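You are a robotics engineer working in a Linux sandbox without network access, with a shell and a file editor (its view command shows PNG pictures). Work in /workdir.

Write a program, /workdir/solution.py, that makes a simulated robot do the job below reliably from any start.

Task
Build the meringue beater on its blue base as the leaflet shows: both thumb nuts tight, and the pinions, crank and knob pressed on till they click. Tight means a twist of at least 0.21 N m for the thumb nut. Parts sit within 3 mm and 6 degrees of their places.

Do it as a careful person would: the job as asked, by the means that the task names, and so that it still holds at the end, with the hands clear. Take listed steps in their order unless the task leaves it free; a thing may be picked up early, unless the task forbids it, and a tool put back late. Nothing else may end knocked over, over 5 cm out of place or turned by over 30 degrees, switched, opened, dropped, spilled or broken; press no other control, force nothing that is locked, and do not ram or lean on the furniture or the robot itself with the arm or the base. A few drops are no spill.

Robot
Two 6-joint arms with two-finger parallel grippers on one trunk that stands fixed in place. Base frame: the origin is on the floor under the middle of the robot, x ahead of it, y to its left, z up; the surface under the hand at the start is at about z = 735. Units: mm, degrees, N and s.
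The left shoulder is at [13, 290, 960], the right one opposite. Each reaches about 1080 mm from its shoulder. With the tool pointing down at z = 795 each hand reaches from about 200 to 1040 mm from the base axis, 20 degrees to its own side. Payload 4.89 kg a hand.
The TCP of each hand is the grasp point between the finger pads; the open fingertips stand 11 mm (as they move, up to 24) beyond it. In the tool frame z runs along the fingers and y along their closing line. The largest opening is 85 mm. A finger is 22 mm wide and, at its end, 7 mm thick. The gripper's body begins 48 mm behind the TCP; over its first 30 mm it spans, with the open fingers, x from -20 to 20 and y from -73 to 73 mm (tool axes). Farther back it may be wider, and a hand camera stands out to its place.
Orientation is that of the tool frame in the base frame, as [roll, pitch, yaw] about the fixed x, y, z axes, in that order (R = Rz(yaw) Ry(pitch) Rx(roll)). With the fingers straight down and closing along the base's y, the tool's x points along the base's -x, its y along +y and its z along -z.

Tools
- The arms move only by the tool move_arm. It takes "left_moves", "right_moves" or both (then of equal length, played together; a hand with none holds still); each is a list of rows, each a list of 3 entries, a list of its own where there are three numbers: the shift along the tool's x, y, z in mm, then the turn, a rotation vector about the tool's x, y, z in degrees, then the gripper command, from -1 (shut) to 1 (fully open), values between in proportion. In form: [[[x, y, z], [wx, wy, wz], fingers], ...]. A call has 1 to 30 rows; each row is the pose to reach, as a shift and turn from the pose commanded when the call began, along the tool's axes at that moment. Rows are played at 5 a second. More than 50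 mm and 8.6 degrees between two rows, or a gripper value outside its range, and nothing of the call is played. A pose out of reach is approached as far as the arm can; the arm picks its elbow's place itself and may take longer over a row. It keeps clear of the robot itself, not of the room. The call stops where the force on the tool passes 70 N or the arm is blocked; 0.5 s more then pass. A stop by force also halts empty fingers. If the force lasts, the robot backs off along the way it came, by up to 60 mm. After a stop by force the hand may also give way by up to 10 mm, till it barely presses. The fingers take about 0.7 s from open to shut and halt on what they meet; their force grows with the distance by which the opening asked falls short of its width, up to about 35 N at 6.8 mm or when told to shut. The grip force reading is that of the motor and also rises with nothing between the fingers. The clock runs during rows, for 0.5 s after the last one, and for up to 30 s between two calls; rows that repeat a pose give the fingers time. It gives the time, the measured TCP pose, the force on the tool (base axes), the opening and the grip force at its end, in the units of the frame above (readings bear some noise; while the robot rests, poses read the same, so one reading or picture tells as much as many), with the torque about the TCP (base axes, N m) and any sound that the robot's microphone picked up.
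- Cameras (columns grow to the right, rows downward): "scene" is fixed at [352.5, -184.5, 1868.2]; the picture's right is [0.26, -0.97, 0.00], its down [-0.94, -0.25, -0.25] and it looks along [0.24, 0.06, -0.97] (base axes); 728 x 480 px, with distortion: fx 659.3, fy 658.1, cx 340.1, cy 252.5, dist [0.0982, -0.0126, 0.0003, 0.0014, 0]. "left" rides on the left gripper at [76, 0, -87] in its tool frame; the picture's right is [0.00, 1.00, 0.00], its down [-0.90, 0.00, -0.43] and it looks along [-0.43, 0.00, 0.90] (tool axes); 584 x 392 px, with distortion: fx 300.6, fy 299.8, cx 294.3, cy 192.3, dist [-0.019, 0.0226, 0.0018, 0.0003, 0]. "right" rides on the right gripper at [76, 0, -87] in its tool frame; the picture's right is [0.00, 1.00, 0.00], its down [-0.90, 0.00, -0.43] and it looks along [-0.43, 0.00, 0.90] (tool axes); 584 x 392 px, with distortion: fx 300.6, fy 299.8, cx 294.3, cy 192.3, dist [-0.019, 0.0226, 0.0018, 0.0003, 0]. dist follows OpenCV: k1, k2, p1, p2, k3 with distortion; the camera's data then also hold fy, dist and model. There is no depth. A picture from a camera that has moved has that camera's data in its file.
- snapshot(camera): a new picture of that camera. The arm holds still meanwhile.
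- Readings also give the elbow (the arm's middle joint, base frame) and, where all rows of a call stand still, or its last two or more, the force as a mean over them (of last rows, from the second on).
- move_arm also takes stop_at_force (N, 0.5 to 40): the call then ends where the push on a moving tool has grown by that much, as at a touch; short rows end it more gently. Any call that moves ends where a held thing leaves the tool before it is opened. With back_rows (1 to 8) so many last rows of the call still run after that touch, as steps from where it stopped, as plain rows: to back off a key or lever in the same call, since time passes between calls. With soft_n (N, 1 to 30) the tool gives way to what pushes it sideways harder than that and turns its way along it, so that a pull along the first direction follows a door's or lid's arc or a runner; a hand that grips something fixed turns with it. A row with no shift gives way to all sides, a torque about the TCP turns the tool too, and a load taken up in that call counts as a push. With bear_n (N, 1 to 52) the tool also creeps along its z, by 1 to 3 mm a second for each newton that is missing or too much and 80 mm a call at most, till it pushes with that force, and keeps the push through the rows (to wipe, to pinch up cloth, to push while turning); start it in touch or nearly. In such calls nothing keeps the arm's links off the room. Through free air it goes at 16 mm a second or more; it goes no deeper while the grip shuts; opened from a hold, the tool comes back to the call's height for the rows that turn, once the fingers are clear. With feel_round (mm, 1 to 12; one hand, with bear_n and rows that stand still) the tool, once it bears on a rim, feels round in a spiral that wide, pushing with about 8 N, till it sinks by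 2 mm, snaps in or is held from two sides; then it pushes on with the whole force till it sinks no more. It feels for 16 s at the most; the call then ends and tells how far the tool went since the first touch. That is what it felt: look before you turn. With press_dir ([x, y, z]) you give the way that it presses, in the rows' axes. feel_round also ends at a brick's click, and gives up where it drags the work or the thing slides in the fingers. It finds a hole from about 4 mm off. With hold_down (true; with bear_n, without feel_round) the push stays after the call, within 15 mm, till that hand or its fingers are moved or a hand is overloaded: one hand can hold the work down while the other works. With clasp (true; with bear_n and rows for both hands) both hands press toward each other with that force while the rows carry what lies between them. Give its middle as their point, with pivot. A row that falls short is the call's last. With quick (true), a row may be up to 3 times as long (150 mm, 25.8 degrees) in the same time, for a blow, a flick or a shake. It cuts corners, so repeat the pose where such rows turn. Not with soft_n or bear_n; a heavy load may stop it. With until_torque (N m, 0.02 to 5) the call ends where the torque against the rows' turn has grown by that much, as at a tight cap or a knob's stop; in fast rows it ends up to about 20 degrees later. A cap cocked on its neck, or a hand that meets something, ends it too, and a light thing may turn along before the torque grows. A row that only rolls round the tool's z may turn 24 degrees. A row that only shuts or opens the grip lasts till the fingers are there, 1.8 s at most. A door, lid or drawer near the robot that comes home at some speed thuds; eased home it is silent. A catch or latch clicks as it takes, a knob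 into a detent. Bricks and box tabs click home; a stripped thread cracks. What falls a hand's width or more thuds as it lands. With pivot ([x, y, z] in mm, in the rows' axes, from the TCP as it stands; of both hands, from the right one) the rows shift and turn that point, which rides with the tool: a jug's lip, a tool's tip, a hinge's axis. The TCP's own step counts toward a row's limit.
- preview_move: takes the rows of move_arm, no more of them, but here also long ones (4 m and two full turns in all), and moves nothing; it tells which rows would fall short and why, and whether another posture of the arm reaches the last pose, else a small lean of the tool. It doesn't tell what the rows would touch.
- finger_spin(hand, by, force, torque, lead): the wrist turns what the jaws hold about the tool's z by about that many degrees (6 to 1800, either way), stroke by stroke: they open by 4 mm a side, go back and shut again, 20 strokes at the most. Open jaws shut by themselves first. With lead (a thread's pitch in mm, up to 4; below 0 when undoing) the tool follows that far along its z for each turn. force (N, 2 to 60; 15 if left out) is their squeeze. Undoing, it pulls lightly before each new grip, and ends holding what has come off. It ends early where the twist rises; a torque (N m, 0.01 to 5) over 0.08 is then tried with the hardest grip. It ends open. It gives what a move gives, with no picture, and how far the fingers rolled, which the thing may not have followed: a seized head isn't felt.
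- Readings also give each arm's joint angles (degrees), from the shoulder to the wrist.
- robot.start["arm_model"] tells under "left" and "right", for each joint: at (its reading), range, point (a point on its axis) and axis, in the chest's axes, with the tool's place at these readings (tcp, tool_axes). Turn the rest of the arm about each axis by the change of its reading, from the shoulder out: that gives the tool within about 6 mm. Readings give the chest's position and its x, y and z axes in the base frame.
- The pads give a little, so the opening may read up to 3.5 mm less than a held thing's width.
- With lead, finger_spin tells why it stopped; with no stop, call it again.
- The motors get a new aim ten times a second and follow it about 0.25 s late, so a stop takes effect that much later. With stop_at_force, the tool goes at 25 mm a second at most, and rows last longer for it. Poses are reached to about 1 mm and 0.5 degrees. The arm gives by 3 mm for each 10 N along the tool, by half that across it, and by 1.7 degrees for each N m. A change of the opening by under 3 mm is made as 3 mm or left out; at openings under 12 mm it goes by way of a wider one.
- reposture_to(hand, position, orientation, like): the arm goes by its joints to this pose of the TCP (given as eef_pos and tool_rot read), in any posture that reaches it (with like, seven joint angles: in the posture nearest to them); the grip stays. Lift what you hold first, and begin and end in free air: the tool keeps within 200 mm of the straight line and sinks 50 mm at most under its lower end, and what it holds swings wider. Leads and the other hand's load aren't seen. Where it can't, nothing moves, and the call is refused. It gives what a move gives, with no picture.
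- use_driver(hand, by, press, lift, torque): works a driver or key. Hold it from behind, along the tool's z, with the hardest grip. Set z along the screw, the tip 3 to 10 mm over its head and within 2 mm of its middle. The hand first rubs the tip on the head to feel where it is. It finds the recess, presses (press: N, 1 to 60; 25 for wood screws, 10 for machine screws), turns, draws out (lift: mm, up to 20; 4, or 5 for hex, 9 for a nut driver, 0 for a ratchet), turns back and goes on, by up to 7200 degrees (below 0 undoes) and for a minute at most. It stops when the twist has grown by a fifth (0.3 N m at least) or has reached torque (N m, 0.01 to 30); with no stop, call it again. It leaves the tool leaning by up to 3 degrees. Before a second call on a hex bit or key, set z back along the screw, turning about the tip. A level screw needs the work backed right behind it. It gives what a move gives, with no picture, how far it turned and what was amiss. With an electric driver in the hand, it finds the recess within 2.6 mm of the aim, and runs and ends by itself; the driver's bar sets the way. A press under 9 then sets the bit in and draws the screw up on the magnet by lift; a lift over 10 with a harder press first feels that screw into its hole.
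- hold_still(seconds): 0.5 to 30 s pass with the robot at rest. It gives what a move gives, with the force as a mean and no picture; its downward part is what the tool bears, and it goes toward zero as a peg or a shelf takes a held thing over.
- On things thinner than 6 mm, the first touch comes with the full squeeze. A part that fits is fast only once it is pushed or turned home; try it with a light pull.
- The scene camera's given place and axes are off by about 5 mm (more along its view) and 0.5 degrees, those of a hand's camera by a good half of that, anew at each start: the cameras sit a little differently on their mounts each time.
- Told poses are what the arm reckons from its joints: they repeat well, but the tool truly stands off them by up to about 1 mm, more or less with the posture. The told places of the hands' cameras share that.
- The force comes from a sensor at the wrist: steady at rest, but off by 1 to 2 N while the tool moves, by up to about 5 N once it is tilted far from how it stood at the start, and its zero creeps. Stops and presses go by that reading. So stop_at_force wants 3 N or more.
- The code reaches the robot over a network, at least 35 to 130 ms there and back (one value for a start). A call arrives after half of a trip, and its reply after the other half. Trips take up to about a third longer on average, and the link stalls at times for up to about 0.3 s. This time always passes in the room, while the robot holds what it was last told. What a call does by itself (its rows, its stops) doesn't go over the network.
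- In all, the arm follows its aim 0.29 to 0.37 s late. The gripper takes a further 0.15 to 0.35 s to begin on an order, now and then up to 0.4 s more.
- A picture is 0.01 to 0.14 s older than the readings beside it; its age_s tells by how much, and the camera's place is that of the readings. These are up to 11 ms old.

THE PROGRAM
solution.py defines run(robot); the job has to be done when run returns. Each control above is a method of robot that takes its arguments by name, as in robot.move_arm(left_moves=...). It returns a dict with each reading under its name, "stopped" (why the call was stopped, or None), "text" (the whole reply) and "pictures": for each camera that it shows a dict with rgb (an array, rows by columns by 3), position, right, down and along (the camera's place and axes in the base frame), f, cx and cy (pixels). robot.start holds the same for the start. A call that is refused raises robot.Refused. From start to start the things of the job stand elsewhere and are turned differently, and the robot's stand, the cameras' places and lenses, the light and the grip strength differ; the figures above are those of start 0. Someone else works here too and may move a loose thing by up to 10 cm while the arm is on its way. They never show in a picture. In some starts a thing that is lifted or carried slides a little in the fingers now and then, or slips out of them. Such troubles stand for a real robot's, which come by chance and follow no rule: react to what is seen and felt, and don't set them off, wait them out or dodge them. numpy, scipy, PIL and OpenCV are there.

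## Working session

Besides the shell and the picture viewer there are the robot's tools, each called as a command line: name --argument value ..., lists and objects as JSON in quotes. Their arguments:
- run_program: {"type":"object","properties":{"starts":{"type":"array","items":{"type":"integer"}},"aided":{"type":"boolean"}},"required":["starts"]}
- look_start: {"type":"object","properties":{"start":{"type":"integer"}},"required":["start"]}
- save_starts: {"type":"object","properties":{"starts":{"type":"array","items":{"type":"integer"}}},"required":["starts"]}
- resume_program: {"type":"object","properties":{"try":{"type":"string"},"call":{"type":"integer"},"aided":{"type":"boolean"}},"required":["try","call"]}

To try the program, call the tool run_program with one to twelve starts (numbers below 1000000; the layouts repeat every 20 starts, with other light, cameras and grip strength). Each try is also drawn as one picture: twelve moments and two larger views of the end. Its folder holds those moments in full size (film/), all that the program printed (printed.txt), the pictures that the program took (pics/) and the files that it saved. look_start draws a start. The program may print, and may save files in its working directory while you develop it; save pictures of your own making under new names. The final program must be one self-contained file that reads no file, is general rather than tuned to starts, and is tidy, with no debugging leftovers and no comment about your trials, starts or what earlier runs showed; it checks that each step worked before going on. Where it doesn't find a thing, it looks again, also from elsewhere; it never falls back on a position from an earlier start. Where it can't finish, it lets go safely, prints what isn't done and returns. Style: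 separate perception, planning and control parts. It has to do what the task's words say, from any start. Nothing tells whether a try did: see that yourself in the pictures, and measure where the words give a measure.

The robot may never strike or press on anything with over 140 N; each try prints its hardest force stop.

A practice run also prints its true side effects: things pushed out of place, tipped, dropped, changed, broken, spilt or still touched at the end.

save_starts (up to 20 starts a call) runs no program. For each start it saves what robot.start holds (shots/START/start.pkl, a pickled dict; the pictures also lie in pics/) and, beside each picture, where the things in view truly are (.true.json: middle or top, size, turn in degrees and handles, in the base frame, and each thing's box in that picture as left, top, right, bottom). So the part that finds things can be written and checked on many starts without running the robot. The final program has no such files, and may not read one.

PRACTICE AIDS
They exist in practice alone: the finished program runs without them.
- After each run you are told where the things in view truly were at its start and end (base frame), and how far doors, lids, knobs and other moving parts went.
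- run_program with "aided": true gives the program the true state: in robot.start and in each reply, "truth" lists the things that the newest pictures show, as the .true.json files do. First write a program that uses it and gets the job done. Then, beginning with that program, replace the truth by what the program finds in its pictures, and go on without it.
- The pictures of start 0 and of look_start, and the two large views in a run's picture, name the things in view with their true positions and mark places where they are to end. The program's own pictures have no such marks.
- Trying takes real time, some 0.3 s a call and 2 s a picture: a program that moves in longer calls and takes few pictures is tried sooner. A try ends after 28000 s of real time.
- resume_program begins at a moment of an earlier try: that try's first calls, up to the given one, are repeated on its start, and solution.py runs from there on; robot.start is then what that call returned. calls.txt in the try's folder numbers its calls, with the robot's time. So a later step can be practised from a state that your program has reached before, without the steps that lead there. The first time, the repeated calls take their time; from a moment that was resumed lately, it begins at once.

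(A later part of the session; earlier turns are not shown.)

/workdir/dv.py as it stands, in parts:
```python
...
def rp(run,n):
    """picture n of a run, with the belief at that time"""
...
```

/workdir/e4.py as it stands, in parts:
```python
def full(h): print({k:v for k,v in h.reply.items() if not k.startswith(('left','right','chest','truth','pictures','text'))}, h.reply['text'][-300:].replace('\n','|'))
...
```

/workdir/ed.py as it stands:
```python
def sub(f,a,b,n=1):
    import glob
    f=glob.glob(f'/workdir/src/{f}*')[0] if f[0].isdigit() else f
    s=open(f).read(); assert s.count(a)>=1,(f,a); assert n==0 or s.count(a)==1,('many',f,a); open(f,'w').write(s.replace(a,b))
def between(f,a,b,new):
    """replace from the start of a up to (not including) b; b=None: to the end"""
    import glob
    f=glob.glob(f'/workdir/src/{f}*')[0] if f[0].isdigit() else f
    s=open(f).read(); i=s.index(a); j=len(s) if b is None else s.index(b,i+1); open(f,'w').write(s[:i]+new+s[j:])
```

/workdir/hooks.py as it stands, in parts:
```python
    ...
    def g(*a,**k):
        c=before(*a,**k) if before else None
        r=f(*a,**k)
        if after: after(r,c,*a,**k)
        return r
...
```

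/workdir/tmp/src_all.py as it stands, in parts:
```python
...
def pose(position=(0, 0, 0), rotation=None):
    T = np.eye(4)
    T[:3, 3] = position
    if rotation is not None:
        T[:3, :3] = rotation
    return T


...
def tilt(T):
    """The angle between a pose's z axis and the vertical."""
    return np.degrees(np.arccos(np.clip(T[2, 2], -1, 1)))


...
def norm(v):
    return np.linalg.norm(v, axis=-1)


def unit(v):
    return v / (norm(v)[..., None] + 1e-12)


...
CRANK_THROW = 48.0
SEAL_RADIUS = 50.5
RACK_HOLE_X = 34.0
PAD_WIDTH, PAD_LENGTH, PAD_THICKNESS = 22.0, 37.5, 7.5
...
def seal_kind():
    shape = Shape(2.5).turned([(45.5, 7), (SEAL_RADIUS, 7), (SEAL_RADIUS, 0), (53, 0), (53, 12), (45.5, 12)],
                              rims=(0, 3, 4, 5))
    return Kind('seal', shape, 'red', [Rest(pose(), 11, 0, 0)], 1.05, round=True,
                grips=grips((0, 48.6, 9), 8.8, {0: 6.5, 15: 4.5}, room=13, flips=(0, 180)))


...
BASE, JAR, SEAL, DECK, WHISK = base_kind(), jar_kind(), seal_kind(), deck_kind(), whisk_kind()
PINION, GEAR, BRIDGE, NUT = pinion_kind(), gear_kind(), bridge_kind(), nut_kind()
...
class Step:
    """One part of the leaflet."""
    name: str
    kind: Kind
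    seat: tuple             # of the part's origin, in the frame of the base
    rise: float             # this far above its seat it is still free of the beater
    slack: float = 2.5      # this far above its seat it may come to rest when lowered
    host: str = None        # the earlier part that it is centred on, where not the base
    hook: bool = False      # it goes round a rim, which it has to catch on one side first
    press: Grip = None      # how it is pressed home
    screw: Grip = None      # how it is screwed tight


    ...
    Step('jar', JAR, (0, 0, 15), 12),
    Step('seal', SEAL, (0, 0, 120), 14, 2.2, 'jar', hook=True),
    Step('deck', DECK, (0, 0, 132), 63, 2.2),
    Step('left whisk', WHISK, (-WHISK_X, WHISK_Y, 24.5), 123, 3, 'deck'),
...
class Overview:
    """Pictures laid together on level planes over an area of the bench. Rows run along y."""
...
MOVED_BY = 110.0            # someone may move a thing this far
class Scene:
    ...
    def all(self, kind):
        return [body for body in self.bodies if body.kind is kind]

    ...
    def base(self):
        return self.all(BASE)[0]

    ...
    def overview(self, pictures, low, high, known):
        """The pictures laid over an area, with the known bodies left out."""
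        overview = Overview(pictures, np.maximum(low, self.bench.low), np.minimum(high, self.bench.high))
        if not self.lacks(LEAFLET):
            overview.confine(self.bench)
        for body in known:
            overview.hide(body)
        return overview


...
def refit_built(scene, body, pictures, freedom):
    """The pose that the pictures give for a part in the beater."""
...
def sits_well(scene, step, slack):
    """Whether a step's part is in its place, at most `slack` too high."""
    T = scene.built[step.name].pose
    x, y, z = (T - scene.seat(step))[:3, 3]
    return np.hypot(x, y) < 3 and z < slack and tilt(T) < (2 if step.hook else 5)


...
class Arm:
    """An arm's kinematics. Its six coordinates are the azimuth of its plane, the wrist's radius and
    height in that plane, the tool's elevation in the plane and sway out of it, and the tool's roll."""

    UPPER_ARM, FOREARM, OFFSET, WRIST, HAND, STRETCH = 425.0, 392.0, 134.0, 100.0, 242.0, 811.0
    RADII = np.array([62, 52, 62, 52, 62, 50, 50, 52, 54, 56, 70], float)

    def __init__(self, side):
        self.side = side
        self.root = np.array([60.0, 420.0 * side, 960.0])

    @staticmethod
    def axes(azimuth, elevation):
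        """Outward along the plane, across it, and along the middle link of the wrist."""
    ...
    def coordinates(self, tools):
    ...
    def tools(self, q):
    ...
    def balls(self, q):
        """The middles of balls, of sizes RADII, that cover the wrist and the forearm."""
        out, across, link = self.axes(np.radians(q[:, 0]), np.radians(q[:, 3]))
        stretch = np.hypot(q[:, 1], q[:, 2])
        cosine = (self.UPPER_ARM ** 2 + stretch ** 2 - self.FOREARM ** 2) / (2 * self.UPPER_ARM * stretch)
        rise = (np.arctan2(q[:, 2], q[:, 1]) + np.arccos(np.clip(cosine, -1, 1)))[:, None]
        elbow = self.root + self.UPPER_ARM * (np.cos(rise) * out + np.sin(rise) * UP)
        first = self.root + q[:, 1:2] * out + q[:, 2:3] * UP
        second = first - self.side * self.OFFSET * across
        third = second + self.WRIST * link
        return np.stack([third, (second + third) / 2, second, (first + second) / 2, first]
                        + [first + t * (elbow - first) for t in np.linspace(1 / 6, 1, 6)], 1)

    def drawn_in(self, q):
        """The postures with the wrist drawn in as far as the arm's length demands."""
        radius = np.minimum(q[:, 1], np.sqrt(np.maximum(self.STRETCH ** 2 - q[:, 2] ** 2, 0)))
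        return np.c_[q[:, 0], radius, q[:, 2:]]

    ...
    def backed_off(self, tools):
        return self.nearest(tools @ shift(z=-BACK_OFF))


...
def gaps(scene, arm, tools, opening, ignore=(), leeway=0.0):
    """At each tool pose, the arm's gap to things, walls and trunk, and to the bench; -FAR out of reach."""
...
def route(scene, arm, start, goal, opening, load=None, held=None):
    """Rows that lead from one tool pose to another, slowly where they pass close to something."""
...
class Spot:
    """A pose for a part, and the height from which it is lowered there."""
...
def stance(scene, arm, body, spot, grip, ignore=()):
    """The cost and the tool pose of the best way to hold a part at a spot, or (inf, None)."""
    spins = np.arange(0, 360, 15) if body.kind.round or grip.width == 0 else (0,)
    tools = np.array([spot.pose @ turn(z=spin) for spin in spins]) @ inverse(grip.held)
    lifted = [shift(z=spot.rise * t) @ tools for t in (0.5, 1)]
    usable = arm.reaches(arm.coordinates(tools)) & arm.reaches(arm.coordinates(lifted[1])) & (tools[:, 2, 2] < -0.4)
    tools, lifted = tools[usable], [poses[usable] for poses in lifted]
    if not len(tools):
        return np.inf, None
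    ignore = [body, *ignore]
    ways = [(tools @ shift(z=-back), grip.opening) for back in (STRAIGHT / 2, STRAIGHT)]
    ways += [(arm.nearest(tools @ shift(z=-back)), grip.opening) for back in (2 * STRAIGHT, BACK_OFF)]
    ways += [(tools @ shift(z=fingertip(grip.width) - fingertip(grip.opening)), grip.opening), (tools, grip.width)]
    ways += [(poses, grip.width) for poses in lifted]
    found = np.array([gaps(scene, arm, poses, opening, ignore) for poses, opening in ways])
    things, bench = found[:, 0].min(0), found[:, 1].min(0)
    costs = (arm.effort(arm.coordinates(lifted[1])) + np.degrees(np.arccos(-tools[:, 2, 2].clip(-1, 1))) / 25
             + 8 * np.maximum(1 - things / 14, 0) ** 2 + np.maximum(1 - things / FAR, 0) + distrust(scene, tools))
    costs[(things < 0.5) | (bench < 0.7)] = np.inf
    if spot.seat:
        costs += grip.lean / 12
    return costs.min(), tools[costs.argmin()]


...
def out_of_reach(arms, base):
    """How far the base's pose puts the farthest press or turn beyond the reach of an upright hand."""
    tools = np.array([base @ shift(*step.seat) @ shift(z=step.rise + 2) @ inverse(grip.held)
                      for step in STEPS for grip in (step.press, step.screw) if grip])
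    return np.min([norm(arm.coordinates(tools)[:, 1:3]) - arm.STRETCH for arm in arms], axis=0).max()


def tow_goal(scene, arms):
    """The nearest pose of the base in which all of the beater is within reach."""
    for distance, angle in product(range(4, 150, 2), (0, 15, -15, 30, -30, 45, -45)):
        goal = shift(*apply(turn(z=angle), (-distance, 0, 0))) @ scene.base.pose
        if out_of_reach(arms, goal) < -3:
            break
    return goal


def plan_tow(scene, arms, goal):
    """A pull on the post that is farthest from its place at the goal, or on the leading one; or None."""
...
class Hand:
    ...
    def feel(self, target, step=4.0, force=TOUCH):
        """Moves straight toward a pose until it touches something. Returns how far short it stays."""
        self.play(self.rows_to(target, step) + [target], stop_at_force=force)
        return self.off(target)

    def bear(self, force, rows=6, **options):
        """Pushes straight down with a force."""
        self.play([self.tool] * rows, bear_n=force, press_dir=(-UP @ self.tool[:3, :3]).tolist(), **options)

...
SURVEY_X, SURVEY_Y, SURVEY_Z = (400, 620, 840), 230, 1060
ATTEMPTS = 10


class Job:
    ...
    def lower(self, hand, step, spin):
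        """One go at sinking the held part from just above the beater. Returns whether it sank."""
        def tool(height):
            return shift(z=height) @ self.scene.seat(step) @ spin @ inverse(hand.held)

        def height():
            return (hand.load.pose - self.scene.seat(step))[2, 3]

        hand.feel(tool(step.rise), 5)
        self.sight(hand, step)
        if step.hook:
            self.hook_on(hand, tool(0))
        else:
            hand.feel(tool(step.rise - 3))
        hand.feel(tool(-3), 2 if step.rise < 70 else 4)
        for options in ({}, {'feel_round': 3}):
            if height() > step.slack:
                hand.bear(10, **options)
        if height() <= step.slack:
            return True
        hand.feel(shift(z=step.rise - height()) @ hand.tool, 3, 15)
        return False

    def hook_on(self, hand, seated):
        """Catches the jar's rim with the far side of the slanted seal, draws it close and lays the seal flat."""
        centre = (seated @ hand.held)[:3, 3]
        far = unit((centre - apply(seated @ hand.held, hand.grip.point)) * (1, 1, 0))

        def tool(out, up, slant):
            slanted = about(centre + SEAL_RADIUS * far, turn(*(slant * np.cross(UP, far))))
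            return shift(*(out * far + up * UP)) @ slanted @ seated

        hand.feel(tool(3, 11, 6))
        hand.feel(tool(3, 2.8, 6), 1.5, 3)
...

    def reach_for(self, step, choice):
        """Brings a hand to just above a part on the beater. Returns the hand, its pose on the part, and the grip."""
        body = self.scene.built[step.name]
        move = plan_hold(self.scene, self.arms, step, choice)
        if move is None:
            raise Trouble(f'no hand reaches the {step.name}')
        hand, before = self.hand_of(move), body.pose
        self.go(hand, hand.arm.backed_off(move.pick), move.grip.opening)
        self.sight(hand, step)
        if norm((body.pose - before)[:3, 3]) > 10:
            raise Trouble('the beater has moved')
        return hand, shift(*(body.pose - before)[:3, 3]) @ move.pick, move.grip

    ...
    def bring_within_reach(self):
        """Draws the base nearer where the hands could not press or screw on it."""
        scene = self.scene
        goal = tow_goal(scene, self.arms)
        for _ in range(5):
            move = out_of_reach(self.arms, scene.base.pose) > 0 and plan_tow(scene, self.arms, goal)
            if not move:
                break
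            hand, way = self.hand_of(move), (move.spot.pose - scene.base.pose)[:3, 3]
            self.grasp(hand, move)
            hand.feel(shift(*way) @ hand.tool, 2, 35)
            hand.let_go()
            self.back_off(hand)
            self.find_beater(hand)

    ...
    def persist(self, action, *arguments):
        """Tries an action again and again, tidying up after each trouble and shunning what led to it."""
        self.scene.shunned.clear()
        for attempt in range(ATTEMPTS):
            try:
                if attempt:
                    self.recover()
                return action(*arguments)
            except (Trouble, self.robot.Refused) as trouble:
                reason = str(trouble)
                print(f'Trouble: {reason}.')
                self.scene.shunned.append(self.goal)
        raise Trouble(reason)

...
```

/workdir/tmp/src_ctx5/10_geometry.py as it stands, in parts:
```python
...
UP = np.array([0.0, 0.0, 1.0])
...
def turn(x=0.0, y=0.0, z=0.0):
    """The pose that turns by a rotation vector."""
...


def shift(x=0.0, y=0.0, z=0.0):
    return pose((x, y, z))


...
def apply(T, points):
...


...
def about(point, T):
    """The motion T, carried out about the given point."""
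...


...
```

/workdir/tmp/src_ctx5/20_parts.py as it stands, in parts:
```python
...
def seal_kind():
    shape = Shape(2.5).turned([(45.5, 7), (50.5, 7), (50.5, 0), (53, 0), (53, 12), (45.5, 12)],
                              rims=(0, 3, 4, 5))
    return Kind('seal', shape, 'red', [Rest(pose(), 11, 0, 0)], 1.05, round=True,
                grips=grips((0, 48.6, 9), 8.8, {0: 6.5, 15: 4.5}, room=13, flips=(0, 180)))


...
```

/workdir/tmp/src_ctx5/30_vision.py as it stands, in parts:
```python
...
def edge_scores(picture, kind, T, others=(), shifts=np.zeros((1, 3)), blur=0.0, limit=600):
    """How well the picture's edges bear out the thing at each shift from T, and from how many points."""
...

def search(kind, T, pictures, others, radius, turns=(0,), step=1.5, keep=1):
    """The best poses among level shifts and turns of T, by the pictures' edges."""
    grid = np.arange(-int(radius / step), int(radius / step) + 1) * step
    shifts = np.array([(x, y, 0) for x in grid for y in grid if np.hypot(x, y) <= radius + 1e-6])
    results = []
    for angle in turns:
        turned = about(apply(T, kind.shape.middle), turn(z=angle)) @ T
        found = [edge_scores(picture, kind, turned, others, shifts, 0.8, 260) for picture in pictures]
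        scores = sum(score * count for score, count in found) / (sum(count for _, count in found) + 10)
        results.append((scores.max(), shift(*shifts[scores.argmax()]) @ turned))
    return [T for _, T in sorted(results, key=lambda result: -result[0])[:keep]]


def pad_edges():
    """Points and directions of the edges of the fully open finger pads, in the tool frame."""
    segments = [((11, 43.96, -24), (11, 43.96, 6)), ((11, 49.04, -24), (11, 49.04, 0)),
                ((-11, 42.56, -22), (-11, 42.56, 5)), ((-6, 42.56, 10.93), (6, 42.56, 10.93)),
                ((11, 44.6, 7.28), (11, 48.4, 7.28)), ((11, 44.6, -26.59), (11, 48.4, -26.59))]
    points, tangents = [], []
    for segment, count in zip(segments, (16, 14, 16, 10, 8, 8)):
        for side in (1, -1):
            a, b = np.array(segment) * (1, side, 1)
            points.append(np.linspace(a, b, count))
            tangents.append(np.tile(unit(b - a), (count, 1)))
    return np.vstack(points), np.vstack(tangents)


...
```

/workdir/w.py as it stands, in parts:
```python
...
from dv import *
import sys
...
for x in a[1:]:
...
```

```bash
cd /workdir && grep -n "def inverse" -A4 src/10_geometry.py; grep -n "CARRY gear" runs/016_start1/log.txt | head -3; awk '/CARRY gear/{f=1} f' runs/016_start1/log.txt | head -48 | cut -c1-150
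```

```text
25:def inverse(T):
26-    return pose(-T[:3, :3].T @ T[:3, 3], T[:3, :3].T)
27-
28-
29-def apply(T, points):
117: 534.7 CARRY gear R lean 0 cost 3 from [ 556.2 -163.9] to seat
123: 568.0 CARRY gear R lean 30 cost 9 from [ 642.  -210.2] to seat
128: 582.8 CARRY gear R lean 30 cost 9 from [ 642.5 -209.8] to seat
 534.7 CARRY gear R lean 0 cost 3 from [ 556.2 -163.9] to seat
 544.4    p62 detect gear 0.86/0.12@635,-201 0.86/0.10@641,-212 0.79/0.03@639,-210
 553.2    p64 detect gear 0.92/0.09@640,-214 0.89/0.05@638,-208 0.79/0.05@637,-203
 564.2    p66 detect gear 0.92/0.11@642,-210 0.84/0.11@640,-211 0.83/0.02@634,-212
 568.0 TROUBLE the right hand has no free way
 568.0 recover
 568.0 CARRY gear R lean 30 cost 9 from [ 642.  -210.2] to seat
 576.2    p68 detect gear 0.93/0.12@643,-210 0.85/0.03@634,-207 0.84/0.10@641,-212
 582.8    p69 refit None [ 627.6 -208.4    2.1] h-2.3 t31.8
 582.8 TROUBLE the gear has moved
 582.8 recover
 582.8 CARRY gear R lean 30 cost 9 from [ 642.5 -209.8] to seat
 592.9    p71 detect gear 0.89/0.07@641,-215 0.85/0.11@641,-212 0.85/0.03@637,-207
 599.8    p72 refit None [ 626.5 -210.6    2.2] h-12.9 t31.8
 599.8 TROUBLE the gear has moved
 599.8 recover
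 599.8 CARRY gear R lean 15 cost 8 from [ 640.9 -214.6] to seat
 608.6    p74 detect gear 0.92/0.10@643,-211 0.85/0.03@635,-212 0.84/0.11@641,-212
 612.1 TROUBLE the right hand has no free way
 612.1 recover
 612.1 CARRY gear R lean 30 cost 10 from [ 643.2 -210.8] to seat
 623.1    p76 detect gear 0.92/0.11@644,-211 0.84/0.02@635,-214 0.83/0.09@642,-211
 630.8    p77 refit None [ 628.9 -209.3    2.1] h-3.2 t31.8
 630.8 TROUBLE the gear has moved
 630.8 recover
 630.8 CARRY gear R lean 30 cost 11 from [ 643.8 -210.9] to seat
 644.6    p79 detect gear 0.92/0.10@644,-213 0.83/0.09@643,-212 0.82/-0.00@634,-211
 653.3    p80 refit None [ 630.3 -205.8    2.1] h-24.2 t31.8
 653.3 TROUBLE the gear has moved
 653.3 recover
 653.3 CARRY gear R lean 15 cost 9 from [ 643.7 -212.6] to seat
 663.0    p82 detect gear 0.88/0.07@645,-211 0.85/0.04@640,-210 0.83/0.09@644,-213
 669.1    p83 refit None [ 634.8 -200.3    2.2] h-42.2 t31.8
 669.1 TROUBLE the gear has moved
 669.1 recover
 669.1 CARRY gear R lean 0 cost 6 from [ 645.4 -210.8] to seat
 680.0    p85 detect gear 0.90/0.12@645,-213 0.85/0.09@643,-212 0.79/0.01@635,-209
 689.2    p86 refit None [ 631.9 -205.2    2.1] h-27.5 t31.8
 689.2 TROUBLE the gear has moved
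 689.2 recover
 694.4 CARRY gear R lean 15 cost 9 from [ 644.8 -212.7] to seat
 704.5    p88 detect gear 0.90/0.09@646,-214 0.85/0.03@641,-210 0.83/0.09@645,-213
 713.8    p89 refit None [ 632.  -207.9    2.1] h-22.0 t31.8
 713.8 TROUBLE the gear has moved
 713.8 recover
 713.8 CARRY gear R lean 30 cost 10 from [ 645.6 -214.2] to seat
 724.4    p91 detect gear 0.87/0.07@647,-212 0.84/0.10@645,-213 0.83/0.02@638,-215
 734.7    p92 refit None [ 636.7 -201.7    2.2] h-41.9 t31.8
```

```bash
cd /workdir && python3 - <<'E'
from dv import *
for n in (61,62,63,66,69,92):
    v=rp('016_start1',n); print(n,[t for t in v.truth if 'drive' in t['name']])
E
python3 w.py 016_start1 63:gear:70 64:gear:70 66:gear:50 68:gear:50 69:gear:50 72:gear:50
```

```text
61 [{'name': 'red drive gear', 'centre': [641.0, -211.0, 760.0], 'size': [54.0, 54.0, 56.0], 'yaw': -173.0, 'tilt': 32, 'foot_top_z': [717.0, 803.0]}]
62 [{'name': 'red drive gear', 'centre': [641.0, -211.0, 760.0], 'size': [54.0, 54.0, 56.0], 'yaw': -173.0, 'tilt': 32, 'foot_top_z': [717.0, 803.0]}]
63 [{'name': 'red drive gear', 'centre': [641.0, -211.0, 760.0], 'size': [54.0, 54.0, 56.0], 'yaw': -173.0, 'tilt': 32, 'foot_top_z': [717.0, 803.0]}]
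66 [{'name': 'red drive gear', 'centre': [642.0, -211.0, 760.0], 'size': [54.0, 54.0, 56.0], 'yaw': -173.0, 'tilt': 32, 'foot_top_z': [717.0, 803.0]}]
69 [{'name': 'red drive gear', 'centre': [642.0, -211.0, 760.0], 'size': [54.0, 54.0, 56.0], 'yaw': -173.0, 'tilt': 32, 'foot_top_z': [717.0, 803.0]}]
92 [{'name': 'red drive gear', 'centre': [647.0, -213.0, 760.0], 'size': [54.0, 54.0, 56.0], 'yaw': -173.0, 'tilt': 32, 'foot_top_z': [717.0, 803.0]}]
```

View /workdir/tmp/a.png

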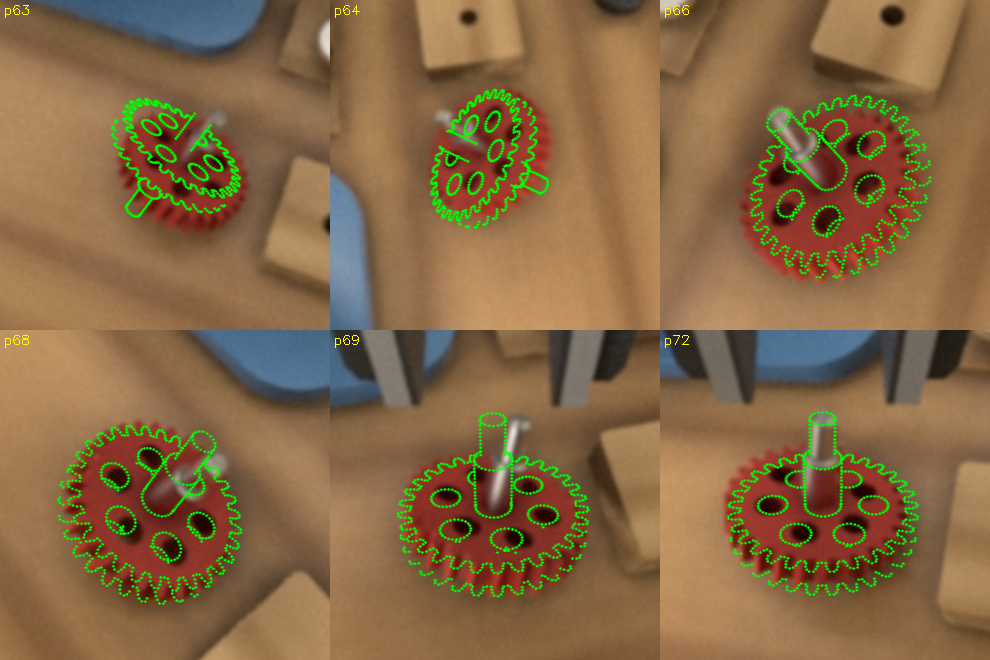

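```bash
cd /workdir && for s in 8 1 13 11; do echo "== $s"; awk '/CARRY seal/{f=1} /CARRY whisk|CARRY pinion/{if(f)exit} f' runs/016_start$s/log.txt | grep -v "track\|detect\|refit\|OFF" | cut -c1-165 | head -$([ $s = 11 ] && echo 24 || echo 18); done
```

```text
== 8
 158.6 CARRY seal L lean 0 cost 11 from [873.2 110.7] to seat
 183.9   took seal lean 0 l [921.2 109.4 761.9] w9.4 F[ 0.1  0.8 -1. ] load [872.6 110.6  -0.1] h-2.0 t0.1
 192.7    p21 in hand [ 0.9  0.  -1.2] [-0.  0. -0.] sup 0.72
 206.8    hooked l [777.9 -68.4 885.6] w9.4 F[0.8 0.1 2.7] load [818.4 -93.8 123.5] h148.1 t1.6
 208.8    touch short 3.6 l [777.9 -68.2 881.1] w9.7 F[0.3 0.4 0.7] load [819.  -94.1 120.5] h148.0 t0.1
 208.8   let go l [777.9 -68.2 881.1] w9.7 F[0.3 0.4 0.7] load [819.  -94.1 120.5] h148.0 t0.1
 214.2   p23 seated seal True [-0.2  0.1  1.1] tilt 1.8 yaw -119.7 sup 0.71 col 0.56 | true z 863 tilt 4
 214.2 CARRY deck R lean 0 cost 2 from [ 891.4 -335.1] to seat
 243.3   took deck lean 0 r [ 879.1 -335.9  761.5] w14.4 F[0.2 0.2 0.8] load [ 890.8 -335.4    0.5] h-90.0 t0.1
 255.6    touch short 41.8 r [809.4 -94.9 932.1] w14.4 F[-0.7 -0.1 -1.6] load [821.1 -95.2 171.1] h-91.8 t0.2
 257.6    bear 10 {} r [809.5 -94.9 921.7] w14.4 F[-4.7 -0.5  0.2] load [821.2 -95.2 160.7] h-91.8 t0.1 
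 267.3    STOP stopped in row 6 (right hand): it sank and bears again, or is held from two sides; the commanded pose is now the measured one 
 267.3    bear 10 {'feel_round': 3} r [808.5 -95.8 893.8] w14.4 F[ 2.1  1.6 -1.5] load [821.1 -95.9 133.2] h-91.9 t2.1 stopped in row 6 (right hand): it sank and bea
 267.3   let go r [808.5 -95.8 893.8] w14.4 F[ 2.1  1.6 -1.5] load [821.1 -95.9 133.2] h-91.9 t2.1
 272.6   p29 seated deck True [-0.4 -0.6  1.2] tilt 1.2 yaw 0.2 sup 0.75 col 0.62 | true z 885 tilt 2
== 1
 137.9 CARRY seal L lean 0 cost 8 from [673.1 345. ] to seat
 162.5   took seal lean 0 l [639.  380.1 761.4] w9.2 F[-0.7  0.1  0.7] load [673.  345.2   0.5] h-0.3 t0.2
 168.8    p19 in hand [ 0.1  0.  -1.1] [ 0. -0.  0.] sup 0.66
 182.5    hooked l [735.8 -66.9 884.9] w9.2 F[0.7 0.3 2.7] load [ 759.7 -108.4  123.7] h-14.5 t1.4
 184.2   let go l [735.6 -66.8 880.5] w9.2 F[-0.9  0.7  6.7] load [ 759.9 -108.9  120.7] h-14.5 t0.2
 189.4   p21 seated seal True [-0.   0.3  1.5] tilt 2.0 yaw 74.6 sup 0.72 col 0.58 | true z 863 tilt 3
 198.9   p23 seated seal True [0.8 0.1 2.6] tilt 3.0 yaw 75.1 sup 0.86 col 0.60 | true z 863 tilt 3
 198.9 ANEW seal
 217.0   took seal lean 0 r [713.7 -97.6 884.6] w9.7 F[0.1 0.3 0.4] load [ 760.6 -109.4  122.6] h-14.4 t3.0
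 218.5    p25 in hand [ 0.5 -0.4  1.7] [-0.  0.  0.] sup 0.71
 228.3    hooked r [712.7 -98.4 892.3] w9.7 F[1.4 1.2 6. ] load [ 758.6 -108.9  125.6] h-14.4 t1.7
 229.5    touch short 8.8 r [712.9 -98.3 891.4] w9.7 F[ 1.5 -0.4 -0.7] load [ 759.2 -109.   125.3] h-14.3 t0.9
 231.4    bear 10 {} r [712.4 -98.3 890.9] w9.7 F[-0.5  0.3  8.2] load [ 759.  -109.3  125.3] h-14.4 t0.5 
 238.9    STOP stopped in row 6 (right hand): it sank and bears again, or is held from two sides; the commanded pose is now the measured one 
 238.9    bear 10 {'feel_round': 3} r [712.  -99.5 883.9] w9.7 F[ 1.  -0.1 -1.6] load [ 759.6 -109.6  119.7] h-13.7 t1.5 stopped in row 6 (right hand): it sank and b
 238.9   let go r [712.  -99.5 883.9] w9.7 F[ 1.  -0.1 -1.6] load [ 759.6 -109.6  119.7] h-13.7 t1.5
 243.9   p26 seated seal True [ 0.7  0.  -0.6] tilt 1.8 yaw 75.8 sup 0.69 col 0.58 | true z 863 tilt 3
 243.9 CARRY deck R lean 0 cost 2 from [ 844.8 -336.3] to seat
== 13
 351.5 CARRY seal L lean 0 cost 9 from [894.5 135.3] to seat
 374.1   took seal lean 0 l [857.7 103.1 762.1] w8.4 F[-0.2 -0.1  0.3] load [894.9 135.1  -0.3] h-4.0 t0.2
 380.1    p44 in hand [-0.4 -0.1 -1.5] [ 0. -0. -0.] sup 0.70
 394.0    hooked l [763.8 -65.  886.2] w8.4 F[ 0.6 -0.6  3.8] load [804.4 -90.2 124. ] h-76.5 t1.7
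 395.7    touch short 3.5 l [764.2 -65.  880.9] w8.7 F[-0.2  0.4  1.3] load [805.5 -90.6 120.3] h-76.6 t0.3
 395.7   let go l [764.2 -65.  880.9] w8.7 F[-0.2  0.4  1.3] load [805.5 -90.6 120.3] h-76.6 t0.3
 400.6   p46 seated seal True [-0.1  0.2  2.7] tilt 2.1 yaw 104.5 sup 0.84 col 0.62 | true z 863 tilt 3
 410.4   p48 seated seal True [-0.3 -1.   2.8] tilt 3.0 yaw 103.2 sup 0.87 col 0.59 | true z 863 tilt 3
 410.4 ANEW seal
 428.6   took seal lean 0 r [ 815.9 -139.4  884.4] w8.7 F[-0.9 -1.   0. ] load [806.2 -91.5 122.8] h-78.1 t3.1
 429.8    p50 in hand [-0.9 -0.3  0.1] [-0.  0.  0.] sup 0.74
 439.4    hooked r [ 816.  -142.5  886.7] w8.7 F[-0.1  0.8  5.5] load [806.1 -95.1 125.2] h-78.3 t1.6
 440.9    touch short 7.9 r [ 816.  -142.7  884.9] w8.4 F[-0.6  0.2 -0.9] load [806.  -94.8 124.3] h-78.3 t0.7
 442.8    bear 10 {} r [ 816.1 -142.3  884.9] w8.4 F[-0.1 -0.4  6.8] load [806.3 -94.3 124.5] h-78.3 t0.4 
 447.7    STOP stopped in row 6 (right hand): it sank and bears again, or is held from two sides; the commanded pose is now the measured one 
 447.7    bear 10 {'feel_round': 3} r [ 815.  -141.5  879.2] w8.4 F[-0.2 -0.5 -2.1] load [806.6 -92.7 119.8] h-78.7 t2.9 stopped in row 6 (right hand): it sank and b
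 447.7   let go r [ 815.  -141.5  879.2] w8.4 F[-0.2 -0.5 -2.1] load [806.6 -92.7 119.8] h-78.7 t2.9
 452.6   p51 seated seal True [0.7 0.4 1.6] tilt 1.4 yaw 102.9 sup 0.83 col 0.52 | true z 862 tilt 2
== 11
 248.8 CARRY seal L lean 0 cost 11 from [940.8 100.6] to seat
 277.2   took seal lean 0 l [896.2 117.3 761.1] w8.8 F[ 0.2 -0.2  0.6] load [941.7 100.8  -0.6] h-5.5 t0.1
 284.8    p31 in hand [ 1.8  0.  -3. ] [ 0. -0. -0.] sup 0.74
 296.6    touch short 4.0 l [807.2 -78.4 885.9] w8.8 F[ 0.  -0.4  2.1] load [ 848.5 -102.1  125.6] h-13.1 t2.2
 296.6    hooked l [807.2 -78.4 885.9] w8.8 F[ 0.  -0.4  2.1] load [ 848.5 -102.1  125.6] h-13.1 t2.2
 297.9    touch short 11.5 l [806.3 -78.  886. ] w8.8 F[ 0.2 -0.1  1.3] load [ 847.8 -101.8  126.1] h-13.1 t1.7
 299.8    bear 10 {} l [806.1 -77.9 885.9] w8.8 F[-0.7  0.8  9.4] load [ 848.  -101.8  126.6] h-13.1 t0.9 
 316.7    bear 10 {'feel_round': 3} l [806.6 -82.6 884.1] w8.8 F[ 0.6 -2.   7.5] load [ 849.3 -105.   124.8] h-11.1 t0.9 chest axes: [[1.0, 0.0, 0.0002], [0.0, 1.0, 
 326.8    touch short 8.9 l [806.7 -76.6 890.4] w8.8 F[-0.3 -2.8  0.9] load [ 847.9 -100.8  130.2] h-13.5 t2.1
 326.8    hooked l [806.7 -76.6 890.4] w8.8 F[-0.3 -2.8  0.9] load [ 847.9 -100.8  130.2] h-13.5 t2.1
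 328.1    touch short 16.0 l [806.8 -77.4 890.5] w8.8 F[ 0.2 -1.3  0.5] load [ 848.2 -101.2  130.4] h-13.2 t1.9
 330.0    bear 10 {} l [806.2 -76.6 890.3] w8.8 F[ 0.2 -1.1  9.2] load [ 847.8 -100.6  130.8] h-13.2 t1.2 
 347.1    bear 10 {'feel_round': 3} l [805.  -74.6 885.9] w8.8 F[0.4 2.1 8.6] load [846.8 -98.5 126.6] h-13.6 t1.3 chest axes: [[1.0, 0.0, 0.0003], [0.0, 1.0, -0.000
 357.9    touch short 4.2 l [807.2 -79.6 886. ] w8.8 F[ 1.  -0.1  0.7] load [ 848.9 -103.5  126.4] h-13.2 t1.3
 357.9    hooked l [807.2 -79.6 886. ] w8.8 F[ 1.  -0.1  0.7] load [ 848.9 -103.5  126.4] h-13.2 t1.3
 359.2    touch short 11.2 l [807.6 -79.8 885.9] w8.8 F[0.8 0.  0.7] load [ 849.5 -103.7  126.7] h-13.2 t0.8
 361.1    bear 10 {} l [807.5 -79.8 885.8] w8.8 F[-1.2  1.3  9.4] load [ 849.5 -103.8  126.9] h-13.2 t0.5 
 364.4    STOP stopped in row 6 (left hand): it sank and bears again, or is held from two sides; the commanded pose is now the measured one 
 364.4    bear 10 {'feel_round': 3} l [808.  -81.1 880.2] w8.8 F[ 0.4 -0.2  1.6] load [ 850.  -105.2  121.4] h-13.2 t0.4 stopped in row 6 (left hand): it sank and be
 364.4   let go l [808.  -81.1 880.2] w8.8 F[ 0.4 -0.2  1.6] load [ 850.  -105.2  121.4] h-13.2 t0.4
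 369.5   p35 seated seal True [-0.4 -0.4  2.4] tilt 2.3 yaw 74.9 sup 0.72 col 0.53 | true z 865 tilt 5
 377.9   p37 seated seal True [ 0.1 -0.2  4.3] tilt 4.9 yaw 74.4 sup 0.85 col 0.56 | true z 865 tilt 5
 377.9 ANEW seal
 398.7   took seal lean 0 r [804.2 -93.7 885.8] w8.3 F[ 0.   0.2 -0.4] load [ 851.5 -105.2  124. ] h-13.6 t4.9
```

```bash
cd /workdir && cat > k2.py <<'E'
from dv import *
for run,ns,gp in (('016_start8',(23,24),(777.9,-68.2)),('016_start1',(22,23),(735.6,-66.8)),('016_start13',(47,48),(764.2,-65)),('016_start11',(36,37),(808,-81))):
    V=[rp(run,n) for n in ns if rp(run,n).hand]; sc=V[-1].scene; b=sc.built['seal']; j=sc.built['jar']
    V=[v for v in V if norm(v.eye-b.middle)<400]
    for i in range(3): b.pose=refit_built(sc,b,V,np.array([1,1,2,3,3,.1]))
    n=b.pose[:3,2]; high=-unit(n*(1,1,0))[:2]; g=unit(np.array(gp)-b.pose[:2,3])
    print(run,b.pose[:3,3],'jar',j.pose[:3,3],'tilt',round(tilt(b.pose),1),'high dir',high,'grip dir',g,'off along high',(b.pose-j.pose)[:2,3]@high)
E
python3 k2.py; python3 w.py 016_start1 22:seal:65 23:seal:65 016_start11 36:seal:65 37:seal:65 -n
```

```text
016_start8 [819.74 -94.45 858.16] jar [820.84 -94.51 750.6 ] tilt 3.3 high dir [ 0.81 -0.58] grip dir [-0.85  0.53] off along high -0.9322264401860012
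016_start1 [ 760.56 -109.39  857.78] jar [ 761.19 -110.15  750.76] tilt 3.1 high dir [ 0.48 -0.88] grip dir [-0.51  0.86] off along high -0.9676078845175848
016_start13 [805.8  -91.35 857.31] jar [806.49 -91.61 750.61] tilt 3.4 high dir [ 0.87 -0.5 ] grip dir [-0.84  0.54] off along high -0.730556311543603
016_start11 [ 851.19 -104.99  858.25] jar [ 852.55 -104.85  750.26] tilt 5.0 high dir [ 0.99 -0.11] grip dir [-0.87  0.49] off along high -1.3283784521955069
```

View /workdir/tmp/a.png

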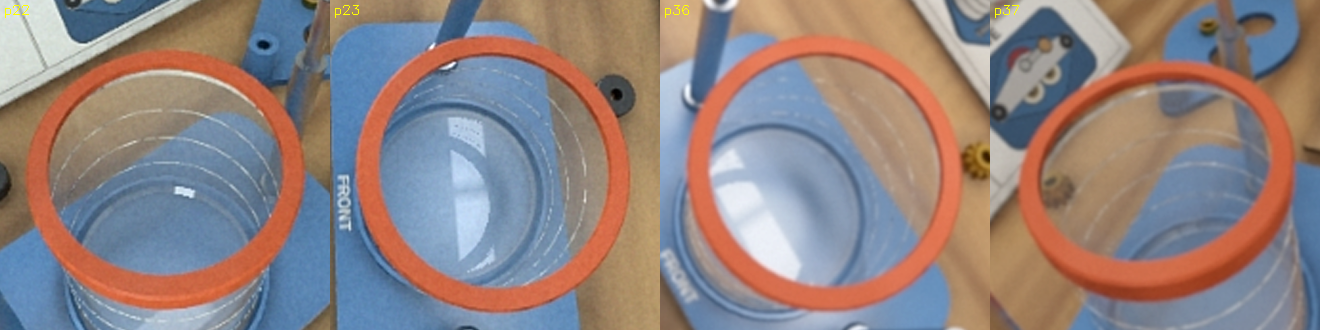

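```bash
cd /workdir && sed -n '152,160p' runs/016_start8/log.txt | cut -c1-170; cat ed.py; cat > k3.py <<'E'
from dv import *
arms=[Arm(1),Arm(-1)]
v=rp('016_start1',66); v2=rp('016_start1',67); sc=v2.scene; g=sc.all(GEAR)[0]; print(g.pose)
for gr in GEAR.grips:
    c,pick=stance(sc,arms[1],g,Spot(g.pose),gr)
    if pick is not None:
        goal=arms[1].backed_off(pick); print(gr.lean,round(c,1),arms[1].coordinates(np.array([v.tool,goal])).round(), gaps(sc,arms[1],goal[None],gr.opening), route(sc,arms[1],v.tool,goal,gr.opening) is not None)
E
python3 k3.py
```

```text
 901.8 CARRY nut R lean 0 cost 8 from [ 696.  -352.5] to seat
 912.6    p83 detect nut 1.51/0.75@696,-353 0.17/0.02@611,-217 0.09/0.03@569,-217
 919.3    p84 refit [-0.  -0.   0.4] [-0.  -0.   0.9] [ 695.6 -353.     0.3] h0.9 t0.0
 926.3 TROUBLE the fingers missed the nut
 926.3 recover
 931.7 CARRY nut R lean 0 cost 8 from [ 695.7 -353. ] to seat
 940.3    p86 detect nut 1.53/0.67@643,-430 0.19/0.03@609,-224 0.13/-0.00@634,-222
 948.6    p88 detect nut 1.55/0.76@643,-430 0.03/0.02@642,-402
 957.1    p90 detect nut 1.42/0.63@643,-430 0.19/0.15@568,-411 0.01/0.00@534,-426
def sub(f,a,b,n=1):
    import glob
    f=glob.glob(f'/workdir/src/{f}*')[0] if f[0].isdigit() else f
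    s=open(f).read(); assert s.count(a)>=1,(f,a); assert n==0 or s.count(a)==1,('many',f,a); open(f,'w').write(s.replace(a,b))
def between(f,a,b,new):
    """replace from the start of a up to (not including) b; b=None: to the end"""
    import glob
    f=glob.glob(f'/workdir/src/{f}*')[0] if f[0].isdigit() else f
    s=open(f).read(); i=s.index(a); j=len(s) if b is None else s.index(b,i+1); open(f,'w').write(s[:i]+new+s[j:])
[[   0.85    0.06    0.53  627.09]
 [  -0.05    1.     -0.03 -208.59]
 [  -0.53    0.      0.85  737.14]
 [   0.      0.      0.      1.  ]]
0 inf [[  4. 500. 133.   0.  -0. -75.]
 [  5. 682. 129. -32.   4.  -7.]] (array([-18.71]), array([70.38])) False
15 inf [[  4. 500. 133.   0.  -0. -75.]
 [  6. 600. 142. -17.   3.  -9.]] (array([-0.73]), array([80.99])) False
15 inf [[  4. 500. 133.   0.  -0. -75.]
 [  4. 762.  99. -47.   6.  -5.]] (array([-28.33]), array([61.25])) False
30 1.7 [[  4. 500. 133.   0.  -0. -75.]
 [ 11. 539. 134.  -4.  -7. -27.]] (array([30.46]), array([85.13])) True
30 inf [[  4. 500. 133.   0.  -0. -75.]
 [ 14. 804.  80. -52. -13.  45.]] (array([-38.94]), array([49.45])) False
85 3.4 [[  4. 500. 133.   0.  -0. -75.]
 [ 14. 319. -77.  52. -14. -11.]] (array([27.13]), array([45.77])) True
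85 5.1 [[  4. 500. 133.   0.  -0. -75.]
 [ 24. 373. -74.  44. -36. 158.]] (array([26.31]), array([54.71])) True
```

```bash
cd /workdir && cp -r src tmp/src_ctx6 && cat > /tmp/e.py <<'E'
import sys; sys.path.insert(0,'/workdir')
from ed import *
sub('10','''    return pose(-T[:3, :3].T @ T[:3, 3], T[:3, :3].T)''','''    return np.linalg.inv(T)''')
sub('40','''    RADII = np.array([62, 52, 62, 52, 62, 50, 50, 52, 54, 56, 70], float)''','''    RADII = np.r_[np.full(14, 48.0), 50, 56, 70]''')
between('40','''        return np.stack([third, (second + third) / 2''','''    def drawn_in''','''        pieces = [(third - 15 * self.tools(q)[:, :3, 2], third + 10 * link, 2),
                  (third - 30 * link, second - 15 * link, 3),
                  (first - self.side * 100 * across, first + self.side * 15 * across, 4),
                  (first + (elbow - first) / 8, elbow, 8)]
        return np.concatenate([np.linspace(*piece, axis=1) for piece in pieces], 1)

''')
sub('45','''    costs[(things < 0.5) | (bench < 0.7)] = np.inf
    if spot.seat:
        costs += grip.lean / 12
    return costs.min(), tools[costs.argmin()]''','''    costs[(things < 0.5) | (bench < 0.7)] = np.inf
    if not np.isfinite(costs).any():
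        return np.inf, None
    return costs.min() + spot.seat * grip.lean / 12, tools[costs.argmin()]''')
# towing
sub('45','''        if out_of_reach(arms, goal) < -3:''','''        if out_of_reach(arms, goal) < -4:''')
sub('60','''            move = out_of_reach(self.arms, scene.base.pose) > 0 and plan_tow(scene, self.arms, goal)''','''            move = out_of_reach(self.arms, scene.base.pose) > 1 and plan_tow(scene, self.arms, goal)''')
sub('60','''            hand.feel(shift(*way) @ hand.tool, 2, 35)''','''            hand.feel(shift(*(way + ARM_GIVE * unit(way))) @ hand.tool, 2, 35)''')
sub('60','''ATTEMPTS = 10
''','''ATTEMPTS = 10
ARM_GIVE = 4.0              # a pulling hand lags this far behind its aim
''')
# seal and deck
between('60','''        if step.hook:
            self.hook_on(hand, tool(0))''','''    def reach_for''','''        if step.hook:
            self.hook_on(hand, tool(0))
        else:
            hand.feel(tool(step.rise - 3))
            hand.feel(tool(-3), 2 if step.rise < 70 else 4)
        for options in ({}, {'feel_round': 3}):
            if height() > step.slack:
                hand.bear(10, **options)
        if step.push and height() < step.slack + 6:
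            hand.bear(step.push, rows=8)
        if height() <= step.slack:
            return True
        hand.feel(shift(z=step.rise - height()) @ hand.tool, 3, 15)
        return False

    def hook_on(self, hand, seated):
        """Sinks the held side of the seal outside the jar's rim and pushes it close, so that its far side drops."""
        T = seated @ hand.held
        outward = unit((apply(T, hand.grip.point) - T[:3, 3]) * (1, 1, 0))
        for out, up in ((1.6, 11), (1.6, 0.5), (-1.5, 0.5), (-1.5, -3)):
            hand.feel(shift(*(out * outward + up * UP)) @ seated, 1.5)

''')
sub('20','''    press: Grip = None      # how it is pressed home''','''    push: float = 0.0       # with this force it is pushed down before it is let go
    press: Grip = None      # how it is pressed home''')
sub('20',"""    Step('seal', SEAL, (0, 0, 120), 14, 2.2, 'jar', hook=True),
    Step('deck', DECK, (0, 0, 132), 63, 2.2),""","""    Step('seal', SEAL, (0, 0, 120), 14, 3.5, 'jar', hook=True),
    Step('deck', DECK, (0, 0, 132), 63, 2.5, push=17),""")
sub('20','''SEAL_RADIUS = 50.5
''','')
sub('20','(SEAL_RADIUS, 7), (SEAL_RADIUS, 0)','(50.5, 7), (50.5, 0)')
sub('37','tilt(T) < (2 if step.hook else 5)','tilt(T) < 6')
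sub('37','''        overview = Overview(pictures, np.maximum(low, self.bench.low), np.minimum(high, self.bench.high))''','''        low = np.clip(low, self.bench.low, self.bench.high - MOVED_BY)
        overview = Overview(pictures, low, np.clip(high, low + MOVED_BY, self.bench.high))''')
sub('60','''            except (Trouble, self.robot.Refused) as trouble:
                reason = str(trouble)''','''            except Exception as trouble:
                reason = str(trouble) if isinstance(trouble, Trouble) else repr(trouble)''')
# tilted gear
between('30','def search(kind','def pad_edges','''def search(kind, T, pictures, others, radius, turns=(0,), spins=(0,), step=1.5, keep=1):
    """The best poses, by the pictures' edges, among level shifts and turns of T and spins about its own axis."""
    grid = np.arange(-int(radius / step), int(radius / step) + 1) * step
    shifts = np.array([(x, y, 0) for x in grid for y in grid if np.hypot(x, y) <= radius + 1e-6])
    results = []
    for angle, spin in product(turns, spins):
        turned = about(apply(T, kind.shape.middle), turn(z=angle)) @ T @ turn(z=spin)
        found = [edge_scores(picture, kind, turned, others, shifts, 0.8, 260) for picture in pictures]
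        scores = sum(score * count for score, count in found) / (sum(count for _, count in found) + 10)
        results.append((scores.max(), shift(*shifts[scores.argmax()]) @ turned))
    return [T for _, T in sorted(results, key=lambda result: -result[0])[:keep]]


''')
E
python3 /tmp/e.py && sed -n '60,113p' src/30_vision.py && grep -n "def outline" -A32 src/10_geometry.py | head -60
```

```text
            cv2.fillConvexPoly(mask, np.round(outline).astype(np.int32), 0)
        return cv2.erode(mask, np.ones((5, 5), np.uint8))

    def visible(self, points, bodies):
        """Which points lie in the picture and behind neither the fingers nor the given bodies."""
        pixels = self.project(points)
        seen = self.contains(pixels) & (self.sample(self.unmasked, pixels[None])[0] > 0.5)
        seen[seen] = in_sight(self.eye, points[seen], bodies)
        return seen

    @cached_property
    def ridges(self):
        """Thin bright lines, as on the jar."""
        bright = self.image[..., 1:].mean(2)
        return bright - cv2.morphologyEx(bright, cv2.MORPH_OPEN, np.ones((7, 7), np.uint8))

    @cached_property
    def directions(self):
        """At each pixel, the doubled direction of an edge there, as a vector of length below one."""
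        gx, gy = (cv2.Sobel(self.image, cv2.CV_32F, *order) / 8 for order in ((1, 0), (0, 1)))
        xx, yy, xy = (cv2.GaussianBlur((a * b).sum(2), (0, 0), 0.7) for a, b in ((gx, gx), (gy, gy), (gx, gy)))
        return np.dstack([xx - yy, 2 * xy]) / (xx + yy + 30)[..., None]

    def normals(self, points, tangents):
        pixels = self.project(points)
        along = unit(self.project(points + 0.1 * tangents) - pixels)
        return pixels, along[:, ::-1] * (1, -1)

    def find_edges(self, pixels, normals, reach, ridge=False):
        """How far along each normal the best edge lies, and a weight for it."""
        offsets = np.arange(-reach - 1, reach + 1.01, 0.25)
        line = pixels[:, None] + normals[:, None] * offsets[:, None]
        side = normals[:, None, ::-1] * (0.7, -0.7)
        layer = self.ridges if ridge else self.image
        profile = sum(self.sample(layer, line + k * side, cv2.INTER_CUBIC) for k in (-1, 0, 1)) / 3
        strength = profile[:, 2:-2] if ridge else norm(profile[:, 4:] - profile[:, :-4])
        offsets = offsets[3:-3]
        before, here, after = strength[:, :-2], strength[:, 1:-1], strength[:, 2:]
        merit = np.where((here >= before) & (here > after), np.minimum(here, 25 + here / 4), 0)
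        merit = merit * np.exp(-(offsets / reach) ** 2)
        rows, best = np.arange(len(pixels)), merit.argmax(1)
        a, b, c = before[rows, best], here[rows, best], after[rows, best]
        offset = offsets[best] + 0.125 * (a - c) / np.minimum(a - 2 * b + c, -1e-6)
        return np.clip(offset, -reach, reach), (merit[rows, best] > 4) * np.minimum(b / 20, 1)


def outline_in(picture, kind, T, others=(), limit=600):
    """Those edge points of a thing at T that the picture shows, and their directions, in its own frame."""
    points, tangents = kind.shape.edges(apply(inverse(T), picture.eye))
    keep = np.unique(np.linspace(0, len(points) - 1, min(len(points), limit)).astype(int))
    points, tangents = points[keep], tangents[keep]
    seen = picture.visible(apply(T, points), [Body(kind, T)] + list(others))
    return points[seen], tangents[seen]
```

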